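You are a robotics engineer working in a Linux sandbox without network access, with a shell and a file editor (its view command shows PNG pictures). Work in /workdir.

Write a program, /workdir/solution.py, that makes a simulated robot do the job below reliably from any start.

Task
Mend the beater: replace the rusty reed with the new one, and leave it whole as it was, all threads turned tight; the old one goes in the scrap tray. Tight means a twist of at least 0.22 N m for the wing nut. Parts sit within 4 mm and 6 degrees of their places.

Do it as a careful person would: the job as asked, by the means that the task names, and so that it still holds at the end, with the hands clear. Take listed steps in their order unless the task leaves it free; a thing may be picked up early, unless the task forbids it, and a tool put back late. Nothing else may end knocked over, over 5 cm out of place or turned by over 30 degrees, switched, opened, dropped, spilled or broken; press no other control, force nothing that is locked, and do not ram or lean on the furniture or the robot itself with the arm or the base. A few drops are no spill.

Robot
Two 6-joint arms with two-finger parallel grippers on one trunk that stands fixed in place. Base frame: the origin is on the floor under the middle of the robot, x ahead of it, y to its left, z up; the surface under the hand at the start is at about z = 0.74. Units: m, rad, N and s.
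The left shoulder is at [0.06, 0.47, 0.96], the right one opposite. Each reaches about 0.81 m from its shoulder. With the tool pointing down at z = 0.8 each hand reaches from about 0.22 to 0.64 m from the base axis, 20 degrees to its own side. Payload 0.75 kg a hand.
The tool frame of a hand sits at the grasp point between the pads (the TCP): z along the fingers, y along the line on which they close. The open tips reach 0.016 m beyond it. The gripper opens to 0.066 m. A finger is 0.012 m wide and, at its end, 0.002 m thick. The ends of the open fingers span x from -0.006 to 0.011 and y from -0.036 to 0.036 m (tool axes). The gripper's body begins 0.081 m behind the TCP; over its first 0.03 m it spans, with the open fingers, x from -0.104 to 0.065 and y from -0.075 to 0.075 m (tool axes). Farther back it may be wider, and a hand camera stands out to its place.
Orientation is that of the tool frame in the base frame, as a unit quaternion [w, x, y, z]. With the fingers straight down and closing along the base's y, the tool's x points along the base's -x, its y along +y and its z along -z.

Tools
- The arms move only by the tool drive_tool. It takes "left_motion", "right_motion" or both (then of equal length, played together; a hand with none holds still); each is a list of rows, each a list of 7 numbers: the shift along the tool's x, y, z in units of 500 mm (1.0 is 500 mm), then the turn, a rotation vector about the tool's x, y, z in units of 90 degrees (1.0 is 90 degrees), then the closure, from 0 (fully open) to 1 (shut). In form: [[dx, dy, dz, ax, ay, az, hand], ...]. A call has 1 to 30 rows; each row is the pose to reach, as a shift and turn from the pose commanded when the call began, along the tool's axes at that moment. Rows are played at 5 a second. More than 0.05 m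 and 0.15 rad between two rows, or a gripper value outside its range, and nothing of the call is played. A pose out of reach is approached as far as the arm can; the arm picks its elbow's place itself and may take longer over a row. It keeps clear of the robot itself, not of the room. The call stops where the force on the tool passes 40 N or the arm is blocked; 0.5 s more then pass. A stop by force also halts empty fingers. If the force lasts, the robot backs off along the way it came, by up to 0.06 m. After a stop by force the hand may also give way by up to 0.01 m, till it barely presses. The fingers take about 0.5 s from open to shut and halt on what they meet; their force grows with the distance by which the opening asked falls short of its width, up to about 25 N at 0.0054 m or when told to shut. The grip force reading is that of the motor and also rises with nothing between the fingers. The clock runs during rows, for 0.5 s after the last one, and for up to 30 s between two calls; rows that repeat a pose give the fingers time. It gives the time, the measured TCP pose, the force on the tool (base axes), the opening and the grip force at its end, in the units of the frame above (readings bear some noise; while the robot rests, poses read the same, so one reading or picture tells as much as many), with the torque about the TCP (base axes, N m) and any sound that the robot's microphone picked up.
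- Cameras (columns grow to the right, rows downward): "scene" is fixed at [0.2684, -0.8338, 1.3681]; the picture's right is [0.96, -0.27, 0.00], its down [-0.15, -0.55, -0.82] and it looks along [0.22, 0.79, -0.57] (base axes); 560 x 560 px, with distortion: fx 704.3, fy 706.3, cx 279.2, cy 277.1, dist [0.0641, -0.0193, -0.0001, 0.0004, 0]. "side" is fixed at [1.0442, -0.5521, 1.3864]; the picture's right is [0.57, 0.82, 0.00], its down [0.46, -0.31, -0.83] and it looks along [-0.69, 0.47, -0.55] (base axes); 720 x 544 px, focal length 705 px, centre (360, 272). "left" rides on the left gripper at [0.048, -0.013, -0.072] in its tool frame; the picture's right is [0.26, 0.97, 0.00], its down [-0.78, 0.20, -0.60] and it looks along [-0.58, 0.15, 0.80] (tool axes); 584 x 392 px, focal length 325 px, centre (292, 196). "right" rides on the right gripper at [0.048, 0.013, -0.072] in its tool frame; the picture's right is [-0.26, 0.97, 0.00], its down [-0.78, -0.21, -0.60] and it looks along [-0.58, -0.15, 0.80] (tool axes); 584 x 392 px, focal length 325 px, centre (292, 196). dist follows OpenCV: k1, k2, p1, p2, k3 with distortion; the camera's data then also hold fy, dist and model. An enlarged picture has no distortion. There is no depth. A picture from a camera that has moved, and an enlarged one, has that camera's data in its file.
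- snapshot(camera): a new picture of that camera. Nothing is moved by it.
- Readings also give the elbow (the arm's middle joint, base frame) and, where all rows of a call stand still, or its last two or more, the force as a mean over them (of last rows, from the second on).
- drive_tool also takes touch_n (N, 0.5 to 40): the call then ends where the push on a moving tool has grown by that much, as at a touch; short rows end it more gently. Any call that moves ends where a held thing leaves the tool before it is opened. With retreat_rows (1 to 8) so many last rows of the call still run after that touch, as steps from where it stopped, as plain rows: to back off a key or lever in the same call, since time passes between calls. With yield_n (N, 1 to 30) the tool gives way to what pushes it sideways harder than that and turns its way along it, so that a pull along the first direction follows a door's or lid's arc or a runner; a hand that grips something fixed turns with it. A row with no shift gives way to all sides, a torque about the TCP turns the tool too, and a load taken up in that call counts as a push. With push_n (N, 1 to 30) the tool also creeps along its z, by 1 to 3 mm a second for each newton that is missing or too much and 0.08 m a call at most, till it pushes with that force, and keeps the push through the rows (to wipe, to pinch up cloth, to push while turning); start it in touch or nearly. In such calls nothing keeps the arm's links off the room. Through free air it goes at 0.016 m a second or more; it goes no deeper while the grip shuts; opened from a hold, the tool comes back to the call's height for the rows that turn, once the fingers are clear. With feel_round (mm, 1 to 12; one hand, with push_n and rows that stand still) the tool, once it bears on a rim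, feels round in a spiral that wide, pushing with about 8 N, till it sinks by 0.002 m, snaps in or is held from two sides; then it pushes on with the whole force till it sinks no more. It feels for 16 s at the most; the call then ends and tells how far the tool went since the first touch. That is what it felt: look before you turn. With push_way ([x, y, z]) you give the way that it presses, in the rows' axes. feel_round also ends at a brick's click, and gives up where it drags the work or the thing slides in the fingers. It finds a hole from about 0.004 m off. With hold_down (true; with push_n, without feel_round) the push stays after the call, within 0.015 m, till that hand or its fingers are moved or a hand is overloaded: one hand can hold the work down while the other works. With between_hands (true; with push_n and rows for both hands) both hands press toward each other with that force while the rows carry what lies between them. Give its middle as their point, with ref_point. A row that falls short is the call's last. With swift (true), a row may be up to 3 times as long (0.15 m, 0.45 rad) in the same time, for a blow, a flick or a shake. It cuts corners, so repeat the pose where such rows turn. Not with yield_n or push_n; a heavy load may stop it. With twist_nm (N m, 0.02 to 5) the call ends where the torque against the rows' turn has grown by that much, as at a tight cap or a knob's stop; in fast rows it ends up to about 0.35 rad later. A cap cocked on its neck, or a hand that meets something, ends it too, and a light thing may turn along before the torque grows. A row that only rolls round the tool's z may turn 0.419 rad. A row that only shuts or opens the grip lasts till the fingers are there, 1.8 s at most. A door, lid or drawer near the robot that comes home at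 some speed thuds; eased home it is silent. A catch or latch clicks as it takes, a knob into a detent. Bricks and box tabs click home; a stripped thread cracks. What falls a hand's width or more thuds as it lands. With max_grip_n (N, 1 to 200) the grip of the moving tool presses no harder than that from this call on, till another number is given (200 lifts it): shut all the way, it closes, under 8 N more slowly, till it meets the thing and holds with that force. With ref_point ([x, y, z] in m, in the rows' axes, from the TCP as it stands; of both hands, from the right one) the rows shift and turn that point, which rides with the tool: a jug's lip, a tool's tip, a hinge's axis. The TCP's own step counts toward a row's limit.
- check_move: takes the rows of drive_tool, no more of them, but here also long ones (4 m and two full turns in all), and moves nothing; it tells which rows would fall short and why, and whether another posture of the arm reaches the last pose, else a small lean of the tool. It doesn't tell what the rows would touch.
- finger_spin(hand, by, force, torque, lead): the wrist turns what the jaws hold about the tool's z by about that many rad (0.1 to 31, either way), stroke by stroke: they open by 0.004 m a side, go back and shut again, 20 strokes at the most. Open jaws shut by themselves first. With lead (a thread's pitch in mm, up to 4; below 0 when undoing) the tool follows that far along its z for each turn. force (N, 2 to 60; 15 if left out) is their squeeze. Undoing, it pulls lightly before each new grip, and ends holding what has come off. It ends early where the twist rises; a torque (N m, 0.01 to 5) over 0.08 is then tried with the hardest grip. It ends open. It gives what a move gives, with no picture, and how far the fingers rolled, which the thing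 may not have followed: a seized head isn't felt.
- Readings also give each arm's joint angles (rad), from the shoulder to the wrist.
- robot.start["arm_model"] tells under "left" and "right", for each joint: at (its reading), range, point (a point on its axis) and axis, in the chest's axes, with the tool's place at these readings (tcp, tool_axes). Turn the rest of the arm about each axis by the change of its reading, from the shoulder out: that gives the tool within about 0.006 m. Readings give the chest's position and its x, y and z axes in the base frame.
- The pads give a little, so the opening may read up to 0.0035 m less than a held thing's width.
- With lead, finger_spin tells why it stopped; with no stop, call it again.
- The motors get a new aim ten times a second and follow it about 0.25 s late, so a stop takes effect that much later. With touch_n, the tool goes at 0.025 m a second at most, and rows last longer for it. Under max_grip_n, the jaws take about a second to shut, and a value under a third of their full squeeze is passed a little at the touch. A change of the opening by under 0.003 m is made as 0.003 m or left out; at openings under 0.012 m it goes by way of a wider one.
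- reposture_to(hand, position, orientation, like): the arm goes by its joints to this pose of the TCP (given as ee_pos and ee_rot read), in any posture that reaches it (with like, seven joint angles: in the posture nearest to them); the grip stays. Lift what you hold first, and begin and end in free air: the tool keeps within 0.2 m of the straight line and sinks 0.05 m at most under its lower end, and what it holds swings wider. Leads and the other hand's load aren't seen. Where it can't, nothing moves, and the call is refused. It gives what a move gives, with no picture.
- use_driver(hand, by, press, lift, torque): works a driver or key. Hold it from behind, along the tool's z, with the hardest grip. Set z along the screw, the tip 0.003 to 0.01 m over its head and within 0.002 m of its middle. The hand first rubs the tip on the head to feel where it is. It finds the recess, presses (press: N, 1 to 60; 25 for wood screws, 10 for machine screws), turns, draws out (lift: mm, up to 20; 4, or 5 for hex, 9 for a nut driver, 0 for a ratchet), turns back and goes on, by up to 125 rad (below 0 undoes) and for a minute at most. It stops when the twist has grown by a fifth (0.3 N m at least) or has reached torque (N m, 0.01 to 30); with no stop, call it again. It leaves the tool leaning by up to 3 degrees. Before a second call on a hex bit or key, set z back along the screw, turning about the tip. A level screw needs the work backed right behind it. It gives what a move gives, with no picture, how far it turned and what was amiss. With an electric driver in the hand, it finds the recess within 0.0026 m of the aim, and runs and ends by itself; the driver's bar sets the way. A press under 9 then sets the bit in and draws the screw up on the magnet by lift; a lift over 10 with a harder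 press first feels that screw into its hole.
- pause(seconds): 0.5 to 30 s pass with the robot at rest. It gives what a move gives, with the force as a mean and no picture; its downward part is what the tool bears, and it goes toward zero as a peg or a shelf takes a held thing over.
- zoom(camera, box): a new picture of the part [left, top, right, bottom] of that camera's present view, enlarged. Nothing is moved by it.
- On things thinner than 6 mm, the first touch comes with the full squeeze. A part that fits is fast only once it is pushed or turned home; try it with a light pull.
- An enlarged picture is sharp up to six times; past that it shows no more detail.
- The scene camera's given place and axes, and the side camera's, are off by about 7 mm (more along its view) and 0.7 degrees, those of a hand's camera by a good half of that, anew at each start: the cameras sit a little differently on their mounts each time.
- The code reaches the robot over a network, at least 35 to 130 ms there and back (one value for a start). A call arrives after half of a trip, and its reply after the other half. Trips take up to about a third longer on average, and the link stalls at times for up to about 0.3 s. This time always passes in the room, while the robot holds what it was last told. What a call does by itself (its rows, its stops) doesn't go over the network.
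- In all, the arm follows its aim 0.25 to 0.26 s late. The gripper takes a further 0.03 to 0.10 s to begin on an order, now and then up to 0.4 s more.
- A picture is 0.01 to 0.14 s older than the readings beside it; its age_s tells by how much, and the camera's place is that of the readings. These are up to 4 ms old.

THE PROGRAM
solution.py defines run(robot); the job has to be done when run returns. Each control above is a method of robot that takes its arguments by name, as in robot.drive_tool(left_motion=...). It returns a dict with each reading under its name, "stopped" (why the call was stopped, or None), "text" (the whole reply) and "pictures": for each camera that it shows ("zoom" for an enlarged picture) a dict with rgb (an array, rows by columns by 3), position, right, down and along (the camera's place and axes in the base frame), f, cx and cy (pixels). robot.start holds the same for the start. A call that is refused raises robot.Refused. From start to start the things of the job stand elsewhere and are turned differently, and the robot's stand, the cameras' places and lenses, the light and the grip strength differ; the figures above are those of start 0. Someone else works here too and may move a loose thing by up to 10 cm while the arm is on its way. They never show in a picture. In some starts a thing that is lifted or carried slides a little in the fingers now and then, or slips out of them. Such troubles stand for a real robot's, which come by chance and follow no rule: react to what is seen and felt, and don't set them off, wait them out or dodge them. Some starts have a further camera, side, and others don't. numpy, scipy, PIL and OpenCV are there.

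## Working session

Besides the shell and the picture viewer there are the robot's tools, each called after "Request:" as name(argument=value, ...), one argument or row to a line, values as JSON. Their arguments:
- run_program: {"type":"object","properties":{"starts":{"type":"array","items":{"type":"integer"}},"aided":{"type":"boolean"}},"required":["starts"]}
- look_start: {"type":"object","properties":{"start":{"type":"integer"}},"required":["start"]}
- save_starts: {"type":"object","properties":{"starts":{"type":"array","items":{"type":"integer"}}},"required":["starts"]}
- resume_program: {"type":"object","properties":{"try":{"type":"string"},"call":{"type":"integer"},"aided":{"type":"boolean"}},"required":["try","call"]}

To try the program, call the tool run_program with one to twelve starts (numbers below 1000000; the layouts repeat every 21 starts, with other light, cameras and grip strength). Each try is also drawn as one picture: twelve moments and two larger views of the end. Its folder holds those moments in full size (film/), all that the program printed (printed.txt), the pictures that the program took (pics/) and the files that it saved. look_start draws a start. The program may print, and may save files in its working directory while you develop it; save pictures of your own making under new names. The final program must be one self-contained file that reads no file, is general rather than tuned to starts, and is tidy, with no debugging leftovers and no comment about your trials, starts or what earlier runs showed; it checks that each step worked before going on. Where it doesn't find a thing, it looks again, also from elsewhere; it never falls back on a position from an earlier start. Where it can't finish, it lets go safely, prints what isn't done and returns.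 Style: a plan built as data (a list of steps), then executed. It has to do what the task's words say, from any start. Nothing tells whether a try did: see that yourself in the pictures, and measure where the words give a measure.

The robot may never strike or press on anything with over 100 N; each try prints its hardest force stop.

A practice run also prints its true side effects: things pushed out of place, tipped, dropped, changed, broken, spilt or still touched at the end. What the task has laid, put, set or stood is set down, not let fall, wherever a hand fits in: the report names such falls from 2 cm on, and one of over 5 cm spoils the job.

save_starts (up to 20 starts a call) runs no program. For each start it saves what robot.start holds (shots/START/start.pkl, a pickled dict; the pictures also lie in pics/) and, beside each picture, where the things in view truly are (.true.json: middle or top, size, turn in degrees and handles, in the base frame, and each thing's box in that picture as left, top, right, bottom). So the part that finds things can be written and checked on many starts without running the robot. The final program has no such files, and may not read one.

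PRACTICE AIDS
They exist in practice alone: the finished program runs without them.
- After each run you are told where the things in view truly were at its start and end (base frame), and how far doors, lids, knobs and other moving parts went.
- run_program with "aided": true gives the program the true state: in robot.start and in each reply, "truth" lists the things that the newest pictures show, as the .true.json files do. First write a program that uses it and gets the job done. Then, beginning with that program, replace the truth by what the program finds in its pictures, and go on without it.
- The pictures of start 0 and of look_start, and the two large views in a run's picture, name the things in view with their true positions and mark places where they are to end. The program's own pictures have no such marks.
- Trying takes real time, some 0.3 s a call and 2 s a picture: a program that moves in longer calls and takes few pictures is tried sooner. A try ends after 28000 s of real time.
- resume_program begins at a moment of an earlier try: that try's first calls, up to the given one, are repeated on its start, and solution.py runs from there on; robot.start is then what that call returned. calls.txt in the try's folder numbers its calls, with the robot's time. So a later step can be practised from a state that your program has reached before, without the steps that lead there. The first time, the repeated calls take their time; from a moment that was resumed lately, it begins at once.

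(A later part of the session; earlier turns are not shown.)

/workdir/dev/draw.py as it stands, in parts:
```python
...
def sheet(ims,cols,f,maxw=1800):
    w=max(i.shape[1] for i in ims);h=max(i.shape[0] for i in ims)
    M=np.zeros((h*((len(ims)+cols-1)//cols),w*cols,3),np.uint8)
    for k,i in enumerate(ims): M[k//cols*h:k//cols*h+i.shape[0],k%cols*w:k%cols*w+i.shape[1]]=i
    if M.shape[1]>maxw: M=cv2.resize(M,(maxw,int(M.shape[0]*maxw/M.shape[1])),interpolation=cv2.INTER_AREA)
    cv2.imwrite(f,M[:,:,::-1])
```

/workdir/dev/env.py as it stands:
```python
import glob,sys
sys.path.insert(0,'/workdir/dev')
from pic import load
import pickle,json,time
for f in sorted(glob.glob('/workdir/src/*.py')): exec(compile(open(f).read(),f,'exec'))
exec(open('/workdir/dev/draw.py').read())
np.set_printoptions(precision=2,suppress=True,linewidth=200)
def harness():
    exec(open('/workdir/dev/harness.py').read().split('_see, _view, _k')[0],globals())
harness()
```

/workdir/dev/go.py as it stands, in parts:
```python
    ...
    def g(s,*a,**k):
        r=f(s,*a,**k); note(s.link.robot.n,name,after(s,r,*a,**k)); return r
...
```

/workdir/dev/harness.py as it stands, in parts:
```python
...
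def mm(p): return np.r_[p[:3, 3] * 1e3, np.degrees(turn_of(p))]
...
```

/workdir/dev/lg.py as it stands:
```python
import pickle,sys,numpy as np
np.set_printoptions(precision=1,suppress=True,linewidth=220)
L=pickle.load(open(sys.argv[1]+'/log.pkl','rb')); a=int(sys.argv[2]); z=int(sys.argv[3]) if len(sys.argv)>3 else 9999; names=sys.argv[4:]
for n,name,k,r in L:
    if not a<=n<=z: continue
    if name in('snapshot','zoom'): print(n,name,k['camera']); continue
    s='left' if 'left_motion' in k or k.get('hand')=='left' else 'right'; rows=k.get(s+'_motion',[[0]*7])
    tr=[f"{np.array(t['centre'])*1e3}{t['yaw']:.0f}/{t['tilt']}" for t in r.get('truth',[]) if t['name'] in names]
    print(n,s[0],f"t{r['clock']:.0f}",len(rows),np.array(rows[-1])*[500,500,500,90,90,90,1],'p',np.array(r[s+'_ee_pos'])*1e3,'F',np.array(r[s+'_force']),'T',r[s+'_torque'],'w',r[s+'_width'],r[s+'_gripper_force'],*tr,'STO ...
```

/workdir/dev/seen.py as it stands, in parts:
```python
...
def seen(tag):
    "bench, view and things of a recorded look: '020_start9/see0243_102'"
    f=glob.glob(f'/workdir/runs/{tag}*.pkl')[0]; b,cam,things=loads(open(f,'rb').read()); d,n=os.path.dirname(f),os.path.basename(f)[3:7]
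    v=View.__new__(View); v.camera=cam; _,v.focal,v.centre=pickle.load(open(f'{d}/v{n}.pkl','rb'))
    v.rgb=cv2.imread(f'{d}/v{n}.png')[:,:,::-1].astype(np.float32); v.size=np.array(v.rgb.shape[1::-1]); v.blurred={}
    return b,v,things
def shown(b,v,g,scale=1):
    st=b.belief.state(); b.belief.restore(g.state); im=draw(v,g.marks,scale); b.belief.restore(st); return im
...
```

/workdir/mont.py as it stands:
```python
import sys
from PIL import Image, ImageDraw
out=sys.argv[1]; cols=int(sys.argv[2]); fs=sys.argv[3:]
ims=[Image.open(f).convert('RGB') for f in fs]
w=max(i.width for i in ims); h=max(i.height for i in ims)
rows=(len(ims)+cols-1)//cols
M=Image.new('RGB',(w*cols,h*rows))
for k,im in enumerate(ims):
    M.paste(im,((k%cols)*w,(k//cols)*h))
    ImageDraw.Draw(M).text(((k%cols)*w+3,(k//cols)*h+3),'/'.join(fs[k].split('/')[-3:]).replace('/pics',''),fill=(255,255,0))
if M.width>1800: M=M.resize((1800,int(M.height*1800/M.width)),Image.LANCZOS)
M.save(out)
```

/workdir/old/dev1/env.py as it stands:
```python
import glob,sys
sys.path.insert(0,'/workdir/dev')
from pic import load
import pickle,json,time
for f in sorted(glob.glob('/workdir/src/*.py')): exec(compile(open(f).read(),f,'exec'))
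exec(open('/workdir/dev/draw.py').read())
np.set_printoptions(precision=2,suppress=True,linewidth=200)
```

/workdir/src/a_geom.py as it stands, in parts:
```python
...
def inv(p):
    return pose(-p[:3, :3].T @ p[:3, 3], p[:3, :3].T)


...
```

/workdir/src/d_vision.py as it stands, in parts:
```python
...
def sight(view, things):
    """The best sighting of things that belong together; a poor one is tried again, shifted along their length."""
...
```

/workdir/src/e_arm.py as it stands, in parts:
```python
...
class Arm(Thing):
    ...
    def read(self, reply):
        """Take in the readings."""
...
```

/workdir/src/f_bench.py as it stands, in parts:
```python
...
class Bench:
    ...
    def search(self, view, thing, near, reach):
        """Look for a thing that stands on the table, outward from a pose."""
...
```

View /tmp/m.png

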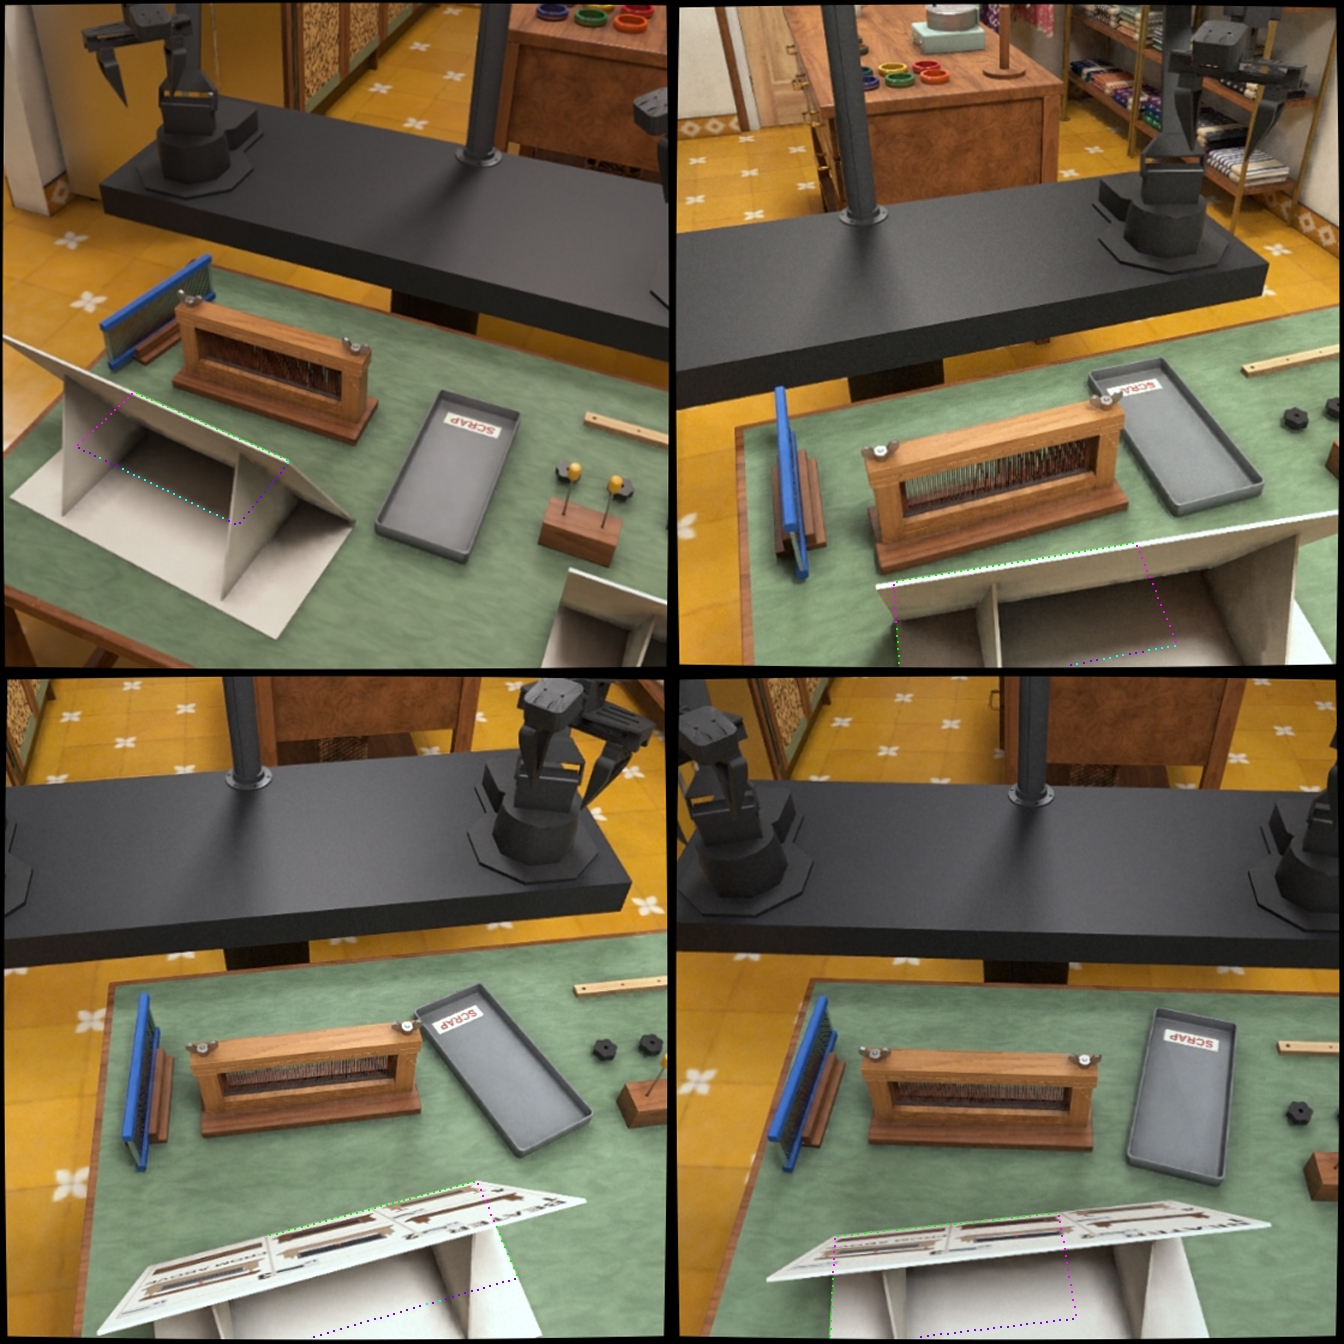

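```bash
cd /workdir; export OMP_NUM_THREADS=1 OPENBLAS_NUM_THREADS=1; sed -n '/take off the left/,$p' runs/022_start104/trace.txt | cut -c1-120 | head -24; python dev/lg.py runs/022_start104 128 162 'wing nut' | cut -c1-215 | grep -v snapshot | tail -22; tail -22 runs/022_start104/sees.txt | cut -c1-170 | head -14
```

```text
[5] take off the left nut call 115 t 259
123 stroke z135.19 j-1.99 T-0.04 w0.039 
128 stroke z135.69 j-1.98 T-0.01 w0.039 
130 stroke z136.19 j-1.98 T-0.01 w0.039 
132 stroke z136.68 j-1.98 T-0.00 w0.039 
137 stroke z137.21 j-1.84 T-0.07 w0.0386 
139 stroke z137.71 j-1.84 T-0.07 w0.0374 
141 stroke z138.21 j-1.84 T-0.07 w0.0371 
145 stroke z138.71 j-1.79 T-0.05 w0.0367 
147 STOP drive_tool stopped in row 3 (left hand): the held thing left the tool; the commanded pose is now the  
147 stroke z138.71 j1.35 T0.01 w0.0308 STOP
147 TROUBLE ('the fingers slipped off the left nut',) run>carry_out><lambda>>unscrew>half_turn
157 stroke z139.18 j-1.83 T0.03 w0.0312 
157 TROUBLE ('the fingers slipped off the left nut',) run>carry_out><lambda>>unscrew>half_turn
167 STOP drive_tool stopped in row 3 (left hand): the held thing left the tool; the commanded pose is now the  
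167 stroke z139.15 j1.31 T-0.03 w0.0304 STOP
167 TROUBLE ('the fingers slipped off the left nut',) run>carry_out><lambda>>unscrew>half_turn
177 stroke z139.64 j-1.82 T0.01 w0.0308 
177 TROUBLE ('the fingers slipped off the left nut',) run>carry_out><lambda>>unscrew>half_turn
189 stroke z140.13 j-1.81 T-0.03 w0.0312 
189 TROUBLE ('the fingers slipped off the left nut',) run>carry_out><lambda>>unscrew>half_turn
end 189 432.9
136 l t317 2 [ 2.  -0.6  2.6 -0.1  0.5  1.   0.2] p [353.6 109.7 895.5] F [ 7.8 -8.8 -0.4] T [0.07, 0.22, 0.03] w 0.053 0.0 [351. 106. 887.]157/0 [ 259. -214.  750.]89/0  
137 l t320 11 [   0.     0.     0.    -0.    -0.  -180.     0.5] p [351.8 107.7 895.4] F [ 4.7 -6.   0.7] T [0.05, -0.18, -0.07] w 0.0386 29.3 [351. 106. 887.]-24/0 [ 259. -214.  750.]89/0  
138 l t322 10 [  0.    0.    0.    0.    0.  180.    0.2] p [352.9 110.1 894.9] F [ 1.5 -0.9 -2.8] T [-0.19, -0.08, -0.01] w 0.0526 0.0 [351. 106. 887.]-24/0 [ 259. -214.  750.]89/0  
139 l t326 11 [   0.     0.     0.    -0.    -0.  -180.     0.5] p [350.5 108.9 895.1] F [ 0.1 -2.   0.1] T [-0.02, -0.18, -0.07] w 0.0374 26.8 [350. 108. 888.]156/1 [ 259. -214.  750.]89/0  
140 l t328 10 [  0.    0.    0.    0.    0.  180.    0.2] p [353.3 111.  895.6] F [ 2.6 -4.5  0. ] T [0.12, 0.18, -0.01] w 0.0534 0.0 [348. 108. 888.]157/0 [ 259. -214.  750.]89/0  
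141 l t332 11 [   0.     0.     0.    -0.    -0.  -180.     0.5] p [351.7 110.4 895.3] F [ 2.7 -3.1 -0.2] T [0.06, -0.11, -0.07] w 0.0371 25.7 [350. 108. 890.]-21/0 [ 259. -214.  750.]89/0  
142 l t334 10 [  0.    0.    0.    0.    0.  180.    0.2] p [352.7 110.9 895.8] F [ 0.2  0.8 -2.1] T [-0.18, -0.13, -0.03] w 0.053 0.1 [350. 108. 888.]-21/0 [ 259. -214.  750.]89/0  
144 l t339 2 [-0.5 -4.2 -0.3  0.6 -0.4  2.8  0.2] p [351.  111.1 894.8] F [ 5.9 -7.9 -1.2] T [-0.1, -0.2, -0.03] w 0.053 0.0 [350. 108. 888.]-21/0 [ 259. -214.  750.]89/0  
145 l t342 11 [   0.     0.     0.     0.    -0.  -180.     0.5] p [347.8 111.6 894.8] F [ 3.1 -3.4  0. ] T [-0.11, -0.1, -0.05] w 0.0367 27.0 [346. 109. 889.]160/1 [ 259. -214.  750.]89/0  
146 l t345 10 [  0.    0.    0.   -0.    0.  180.    0.2] p [349.  112.9 895.2] F [ 2.7 -3.  -1.2] T [0.14, 0.02, -0.01] w 0.0526 0.1 [343. 109. 889.]161/0 [ 259. -214.  750.]89/0  
147 l t346 11 [   0.     0.     0.     0.    -0.  -180.     0.5] p [350.  114.1 895.7] F [-1.8  2.3  0.1] T [-0.11, 0.02, 0.01] w 0.0308 0.7 [343. 109. 889.]175/0 [ 259. -214.  750.]89/0 STOP 
148 l t348 3 [0.  0.  0.  0.  0.  0.  0.2] p [350.  114.  895.7] F [-1.1  3.1  0. ] T [-0.13, -0.01, 0.03] w 0.0558 0.1 [343. 109. 889.]175/0 [ 259. -214.  750.]89/0  
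149 l t350 7 [ -1.2   0.8 -67.7  -0.9  -0.4  -0.3   0.2] p [349.2 114.5 952.9] F [ 0.8  0.5 -5. ] T [-0.19, -0.13, -0.01] w 0.0558 0.1 [343. 109. 889.]175/0 [ 259. -214.  750.]89/0  
150 r t351 3 [0.  0.  0.  0.  0.  0.  0.2] p [ 296.8 -382.8 1107.3] F [-0.4 -0.5 -2. ] T [0.03, -0.11, 0.0] w 0.0558 0.0 [343. 109. 889.]175/0 [ 259. -214.  750.]89/0  
151 l t352 2 [-1.2  4.2 -9.5  1.3  1.7  1.9  0.2] p [351.9 111.6 974.3] F [-5.9  7.9 -2.7] T [-0.23, -0.05, -0.02] w 0.0558 0.0 [343. 109. 889.]175/0 [ 259. -214.  750.]89/0  
153 l t357 5 [-4.8 -8.6 58.5  0.3 -0.4 -2.1  0.2] p [346.  112.4 920.1] F [ 0.2 -0.6  3. ] T [0.14, 0.02, -0.03] w 0.053 0.0 [343. 109. 889.]175/0 [ 259. -214.  750.]89/0  
155 l t363 6 [-1.5 -0.8 24.1  0.1  0.  -0.3  0.2] p [344.1 111.9 896.5] F [ 1.6 -2.4  3.7] T [0.19, 0.1, -0.02] w 0.053 0.0 [343. 109. 889.]175/0 [ 259. -214.  750.]89/0  
157 l t369 11 [   0.     0.    -0.    -0.    -0.  -180.     0.5] p [341.3 110.6 894. ] F [-0.7 -0.9  2.2] T [0.17, 0.24, 0.03] w 0.0312 1.3 [343. 109. 889.]-5/0 [ 259. -214.  750.]89/0  
158 l t371 3 [0.  0.  0.  0.  0.  0.  0.2] p [342.2 111.1 894.1] F [-1.4  1.6  2. ] T [0.04, -0.03, -0.04] w 0.0562 0.1 [343. 109. 889.]-5/0 [ 259. -214.  750.]89/0  
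159 l t373 7 [  2.2  -0.4 -73.    1.5   0.7   0.    0.2] p [341.2 111.1 952.1] F [ 0.4 -0.6 -4.9] T [-0.09, -0.19, -0.02] w 0.0562 0.0 [343. 109. 889.]-5/0 [ 259. -214.  750.]89/0  
160 r t374 3 [0.  0.  0.  0.  0.  0.  0.2] p [ 296.6 -382.5 1107.5] F [ 0.5 -0.7 -0.3] T [0.02, -0.04, 0.01] w 0.0558 0.1 [343. 109. 889.]-5/0 [ 259. -214.  750.]89/0  
161 l t380 28 [ -4.6  -2.3 -22.   -1.1  -0.7 180.8   0.2] p [345.1 111.7 975.9] F [ 0.1  0.5 -4.9] T [-0.2, -0.06, 0.02] w 0.0562 0.1 [343. 109. 889.]-5/0 [ 259. -214.  750.]89/0  
see0154_060 left  beater+cap ok=True n=221 share=0.92 surprise=4.6 moved=[ 1.55 -1.18  0.69  0.06 -0.22  0.33] prior=[4.49 4.5  0.7  0.14 0.14 1.41] 1.0s
see0154_061 left  left nut ok=False n=69 share=0.45 surprise=0.7 moved=[ 0.06  0.09 -0.09 -0.02  0.02 -1.95] prior=[0.14 0.18 0.4  0.09 0.08 4.02] 0.0s
see0156_062 left  beater+cap ok=True n=149 share=0.91 surprise=1.8 moved=[ 0.31  0.37  0.18  0.07 -0.07 -0.06] prior=[0.57 0.6  0.57 0.11 0.11 0.09] 0.1s
see0156_063 left  left nut ok=False n=83 share=0.33 surprise=0.3 moved=[ 0.    0.07 -0.09 -0.02  0.    0.69] prior=[0.13 0.18 0.35 0.08 0.06 4.02] 0.0s
see0162_064 left  beater+cap ok=True n=287 share=0.95 surprise=3.2 moved=[ 0.9   0.66  0.82  0.04 -0.12 -0.  ] prior=[1.3  1.25 0.85 0.16 0.16 0.14] 0.1s
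see0162_065 left  left nut ok=False n=46 share=0.55 surprise=0.2 moved=[-0.02 -0.06  0.05  0.01 -0.01  0.02] prior=[0.14 0.16 0.35 0.06 0.06 4.02] 0.0s
see0164_066 left  beater+cap ok=True n=164 share=0.96 surprise=2.0 moved=[ 0.32  0.13  0.39  0.05 -0.09 -0.09] prior=[0.84 0.85 0.68 0.13 0.13 0.1 ] 0.1s
see0164_067 left  left nut ok=False n=70 share=0.52 surprise=0.1 moved=[-0.02  0.03  0.02 -0.01 -0.   -0.47] prior=[0.11 0.15 0.39 0.06 0.06 4.02] 0.0s
see0166_068 left  beater+cap ok=True n=152 share=0.94 surprise=1.4 moved=[ 0.1  -0.01  0.36  0.02 -0.05 -0.05] prior=[0.54 0.55 0.55 0.1  0.09 0.09] 0.1s
see0166_069 left  left nut ok=False n=87 share=0.30 surprise=0.4 moved=[-0.01  0.07 -0.1  -0.02 -0.   -0.7 ] prior=[0.11 0.14 0.35 0.06 0.05 4.02] 0.0s
see0172_070 left  beater+cap ok=True n=249 share=0.96 surprise=0.8 moved=[0.1  0.39 0.19 0.05 0.   0.02] prior=[1.08 1.04 0.76 0.14 0.14 0.11] 0.1s
see0172_071 left  left nut ok=False n=46 share=0.55 surprise=1.1 moved=[ 0.08 -0.1   0.05  0.01  0.    0.77] prior=[0.13 0.14 0.36 0.05 0.05 4.02] 0.0s
see0174_072 left  beater+cap ok=True n=163 share=0.94 surprise=1.8 moved=[ 0.86  0.15  0.36  0.03 -0.12 -0.03] prior=[0.81 0.81 0.67 0.12 0.12 0.1 ] 0.1s
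see0174_073 left  left nut ok=False n=69 share=0.50 surprise=1.0 moved=[ 0.03 -0.05  0.29  0.01 -0.   -1.42] prior=[0.11 0.14 0.39 0.05 0.05 4.02] 0.0s
```

```bash
cd /workdir; for d in runs/022_start{100,102,104,105,108,115,117,118} runs/021_start{1,4,9,14}; do python - $d <<'E'
import sys,re
out=[];cur=None
for l in open(sys.argv[1]+'/trace.txt'):
    if l.startswith('['): cur=[]; out.append((l[1:3],cur))
    m=re.search(r'stroke z(\S+) j(\S+) T(\S+) w(\S+)',l)
    if m and float(m[1])>135.1: cur.append(round(float(m[4])*1e4)%100)
print(sys.argv[1][9:],' | '.join(' '.join(map(str,c)) for k,c in out if c))
E
done; python mont.py /tmp/m.png 3 runs/022_start104/v0{133,143,156}.png runs/022_start104/see0{133,143,156}_*[13579].jpg; ls runs/022_start104/see01[345]*jpg;  grep -E 'see01(2[4-9]|3|4)' runs/022_start104/sees.txt | cut -c1-170
```

```text
start100 89 89 89 89 89 89 89 89 89 89 71 68 65 89 | 89 89 89 89 89 89 89 89 89 89 71 71 68 89
start102 89 89 89 89 89 89 89 89 89 89 89 89 89 70 | 89 89 89 89 89 89 89 89 89 89 89 84 89 89 89 | 73 89 89 89 89 89 89 89 89 89 89 89 | 68 73 75 89 82 89 89 89 89 89 89
start104 90 90 90 90 90 90 90 90 90 90 82 74 82 90 | 90 90 90 90 86 74 71 67 8 12 4 8 12
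start105 87 87 87 87 87 87 87 72 87 87 66 63 60 69 | 87 87 87 87 87 87 87 87 87 87 87 87 87 69
start108 87 89 89 87 89 89 89 89 89 89 89 89 87 89 89 | 89 89 89 89 87 89 90 87 71 66 68 65 62 81 87 | 71 71 87 89 89 89 89 89 89 90 89 90 | 71 71 74 87 89 89 87 89 89 87 89
start115 88 88 88 88 88 88 74 88 88 88 88 88 88 74 | 88 88 88 88 88 88 88 88 88 88 71 71 71 88 88 | 74 88 88 88 88 74 71 88 88 88 88 88 88 88 88 88 | 71 88 88 88 88 88 88 88 88 88 88
start117 88 88 88 88 88 88 88 88 88 88 67 71 71 81 88 | 88 88 88 88 88 88 88 88 71 67 88 88 88 88 88 | 71 74 88 88 88 88 88 88 88 88 88 88
start118 90 90 90 90 90 90 90 86 90 86 82 71 71 71 82 | 86 90 90 90 90 90 86 90 90 86 90 74 86 78 78 | 90 90 86 90 90 86 90 90 86 90 90 | 90 71 86 90 90 90 86 90 90 90 86
start1 89 89 89 87 89 89 89 87 83 81 72 70 70 78 87 | 87 89 89 89 87 89 89 72 70 67 70 70 72 67 | 72 72 87 89 72 70 67 89 89 89 87 89 | 70 87 89 89 89 89 89 89 89 89 87
start4 88 88 88 88 88 88 88 88 88 88 88 88 88 88 | 88 88 88 88 88 88 88 88 74 88 88 88 88 88 71 | 88 88 88 88 88 88 88 88 88 88 88 | 67 88 88 88 88 88 88 88 88 88 88
start9 89 92 92 89 92 92 89 92 92 92 74 64 64 89 | 92 92 92 92 92 92 92 89 92 92 89 74 74 89 | 89 74 74 71 71 71 67 92 92 89 92 | 71 92 92 92 89 92 92 89 92 92 89
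start14 89 89 89 89 89 89 70 89 89 89 89 89 89 89 | 89 89 89 89 89 70 67 89 67 70 70 62 62 78 70 | 73 89 89 89 89 89 89 89 89 89 89 89 | 73 89 70 70 89 89 89 89 89 89 89 89
runs/022_start104/see0134_054.jpg
runs/022_start104/see0134_055.jpg
runs/022_start104/see0143_056.jpg
runs/022_start104/see0143_057.jpg
runs/022_start104/see0152_058.jpg
runs/022_start104/see0152_059.jpg
runs/022_start104/see0154_060.jpg
runs/022_start104/see0154_061.jpg
runs/022_start104/see0156_062.jpg
runs/022_start104/see0156_063.jpg
see0125_052 left  beater+cap ok=True n=203 share=0.90 surprise=5.3 moved=[-1.19 -0.68  1.19 -0.07  0.06  0.35] prior=[1.48 1.4  0.85 0.18 0.18 0.38] 0.6s
see0125_053 left  left nut ok=False n=76 share=0.48 surprise=0.6 moved=[ 0.07 -0.08  0.16  0.04  0.03 -0.23] prior=[0.13 0.19 0.33 0.08 0.08 4.02] 0.0s
see0134_054 left  beater+cap ok=True n=237 share=0.87 surprise=5.7 moved=[-0.47  0.09  0.89 -0.07 -0.02  0.64] prior=[1.51 1.51 0.89 0.17 0.17 0.34] 1.0s
see0134_055 left  left nut ok=True n=81 share=0.72 surprise=2.3 moved=[ 0.09 -0.16  0.3   0.07  0.   -5.86] prior=[0.18 0.21 0.4  0.09 0.09 5.67] 0.4s
see0143_056 left  beater+cap ok=True n=165 share=0.89 surprise=11.3 moved=[-0.78  2.36  1.05 -0.04  0.11  0.49] prior=[1.49 1.49 0.88 0.16 0.16 0.34] 1.0s
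see0143_057 left  left nut ok=False n=85 share=0.52 surprise=1.3 moved=[-0.07 -0.08  0.02  0.03 -0.03  3.99] prior=[0.17 0.2  0.35 0.08 0.09 4.02] 0.0sTraceback (most recent call last):
  File "/workdir/mont.py", line 4, in <module>
    ims=[Image.open(f).convert('RGB') for f in fs]
         ~~~~~~~~~~^^^
    fp = builtins.open(filename, "rb")
FileNotFoundError: [Errno 2] No such file or directory: 'runs/022_start104/v0133.png'
```

View /tmp/m.png

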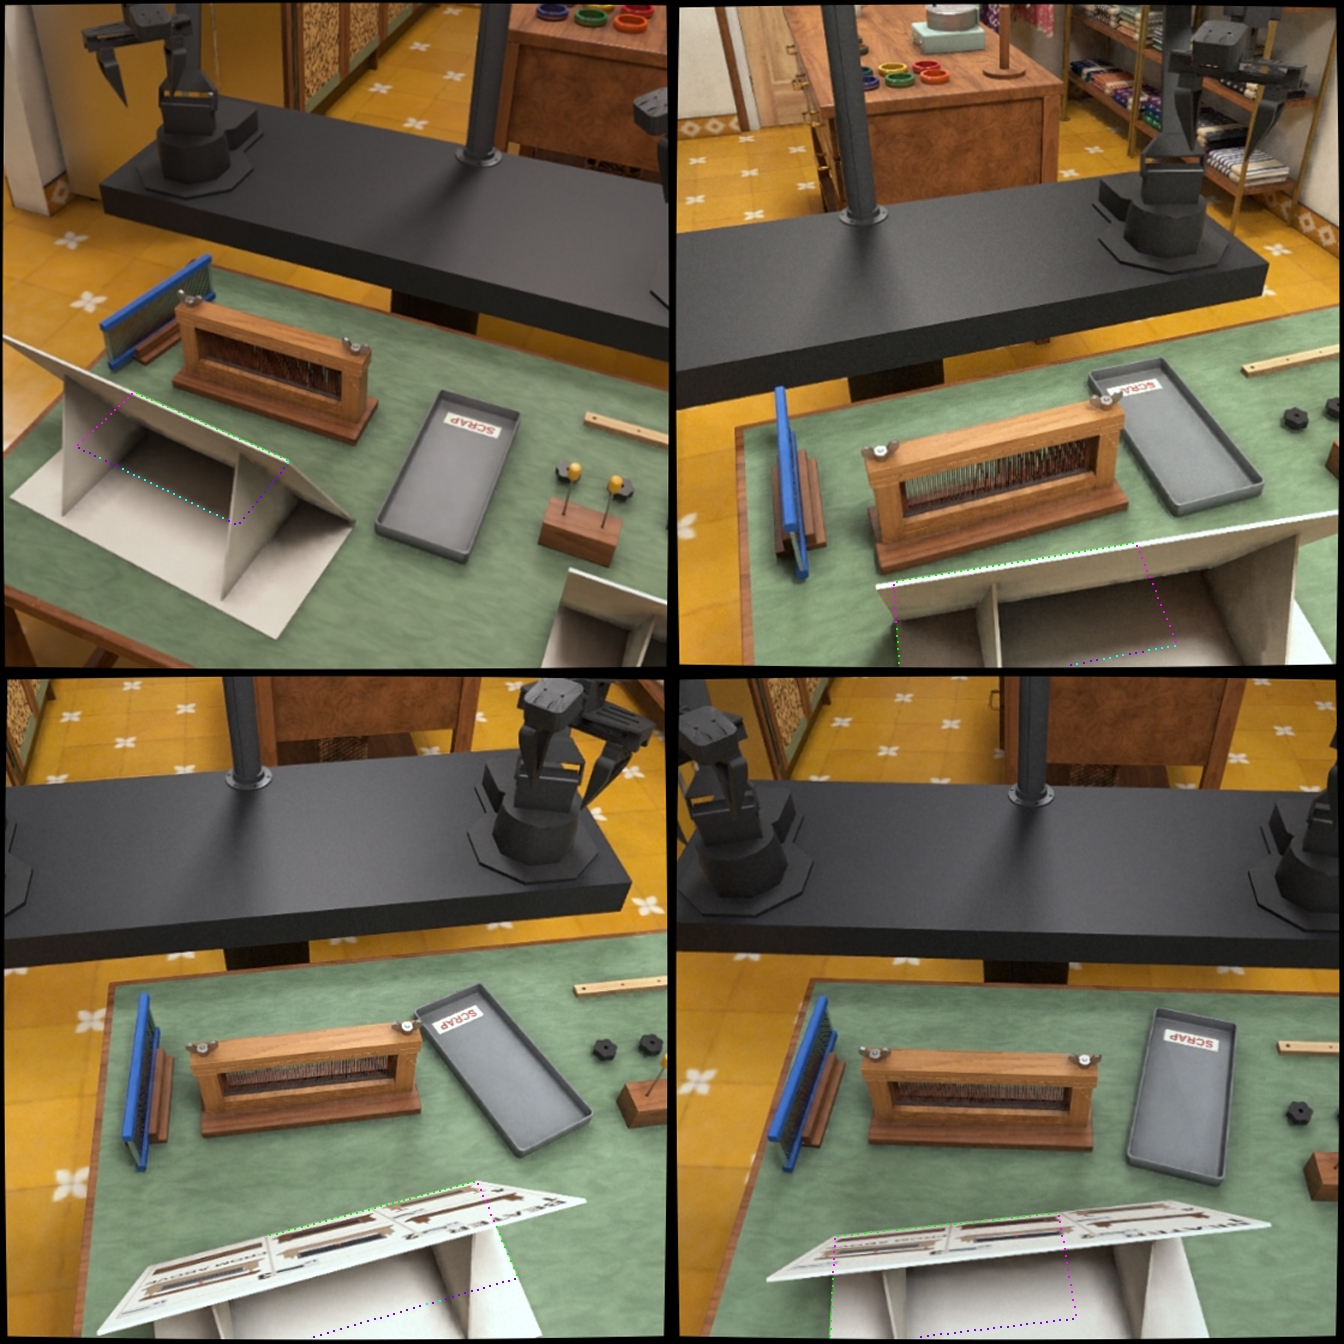

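```bash
cd /workdir; export OMP_NUM_THREADS=1 OPENBLAS_NUM_THREADS=1; python - <<'E'
exec(open('/workdir/dev/seen.py').read())
ims=[]
for tag in ('see0125_053','see0134_055','see0143_057','see0156_063'):
    b,v,th=seen('022_start104/'+tag); g=sight(v,th); print(tag,g.count,round(g.share,2),mm(inv(b.left.pose)@th[0].pose)); im=shown(b,v,g,2.4); ims.append(im[120:720,300:1100])
sheet(ims,2,'/tmp/m.png')
E
grep -h -E ' (left|right) nut ok' runs/022_start{100,102,104,105,108,115,117,118}/sees.txt | awk '{print $5}' | sort | uniq -c; for s in 100 102 104 105 108 115 117 118; do echo $s $(grep -h -E ' (left|right) nut ok' runs/022_start$s/sees.txt | sed -E 's/.*share=([0-9.]+).*/\1/' | tr '\n' ' ' | cut -c1-200); done
```

```text
see0125_053 76 0.48 [  -2.13   -2.53   19.76 -179.69   -0.37   -0.61]
see0134_055 81 0.72 [  -0.19    0.07   25.95    3.44 -179.21    0.25]
see0143_057 85 0.52 [  -0.18   -1.81   20.45 -178.88   -5.38    1.2 ]
see0156_063 83 0.33 [   0.08    0.13   20.13    0.22 -179.67   -0.06]
     22 ok=False
    353 ok=True
100 0.98 0.94 0.94 0.91 0.88 0.90 0.88 0.89 0.99 0.99 0.88 0.89 0.95 0.93 0.97 0.88 0.94 0.93 0.97 0.99 0.95 0.79
102 0.90 0.97 0.96 0.96 0.94 0.95 0.88 0.93 0.98 0.97 0.90 0.87 0.94 0.95 0.94 0.88 0.89 0.93 0.89 0.97 1.00 0.90 0.92 0.82 0.97 0.97 0.98 0.88 0.95 0.92 0.94 0.96 0.97 0.89 0.93 0.92 0.96 0.95 0.94 0.97
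104 0.91 0.93 0.92 0.91 0.84 0.87 0.87 0.86 1.00 0.96 0.86 0.87 0.63 0.54 0.48 0.72 0.52 0.51 0.45 0.33 0.55 0.52 0.30 0.55 0.50 0.32 0.53 0.41 0.37
105 0.75 0.89 0.75 0.57 0.44 0.62 0.56 0.67 0.99 0.99 0.93 0.95 0.98 0.95 0.91 0.95 0.92 0.94 0.98 0.99 1.00 0.96
108 0.91 0.98 0.99 0.93 0.88 0.85 0.89 0.92 1.00 1.00 0.98 0.95 0.89 0.86 0.96 0.87 0.91 0.94 0.90 0.97 0.95 0.82 0.94 0.97 0.95 0.99 0.99 0.86 0.99 0.92 0.96 0.91 0.97 0.82 0.97 0.97 0.94 0.87 0.98 0.97
115 0.98 0.94 0.94 0.94 0.92 0.88 0.94 0.90 0.99 0.90 0.97 0.87 0.92 0.91 0.92 0.91 0.90 0.93 0.96 0.99 0.98 0.79 0.87 0.84 0.86 1.00 1.00 0.87 1.00 0.95 1.00 0.87 1.00 0.94 0.85 0.86 0.89 0.93 0.90 0.95
117 0.91 0.97 0.95 0.89 0.84 0.91 0.94 0.89 1.00 0.99 0.86 1.00 0.98 0.95 0.99 0.95 0.97 0.98 0.92 0.96 0.99 0.98 0.82 0.77 0.76 0.82 0.78 0.97 0.95 0.94 0.95 0.91 0.97 0.94 0.96 0.92 0.92 0.87 0.94 0.93
118 0.98 0.92 0.98 0.96 0.85 0.85 0.89 0.92 0.99 0.98 0.93 0.96 0.91 0.93 0.92 0.95 0.91 0.94 0.90 0.97 0.89 0.92 0.98 0.92 0.93 0.91 0.99 0.98 0.99 0.97 0.95 0.95 0.88 0.96 0.98 0.95 0.97 0.96 0.95 0.94
```

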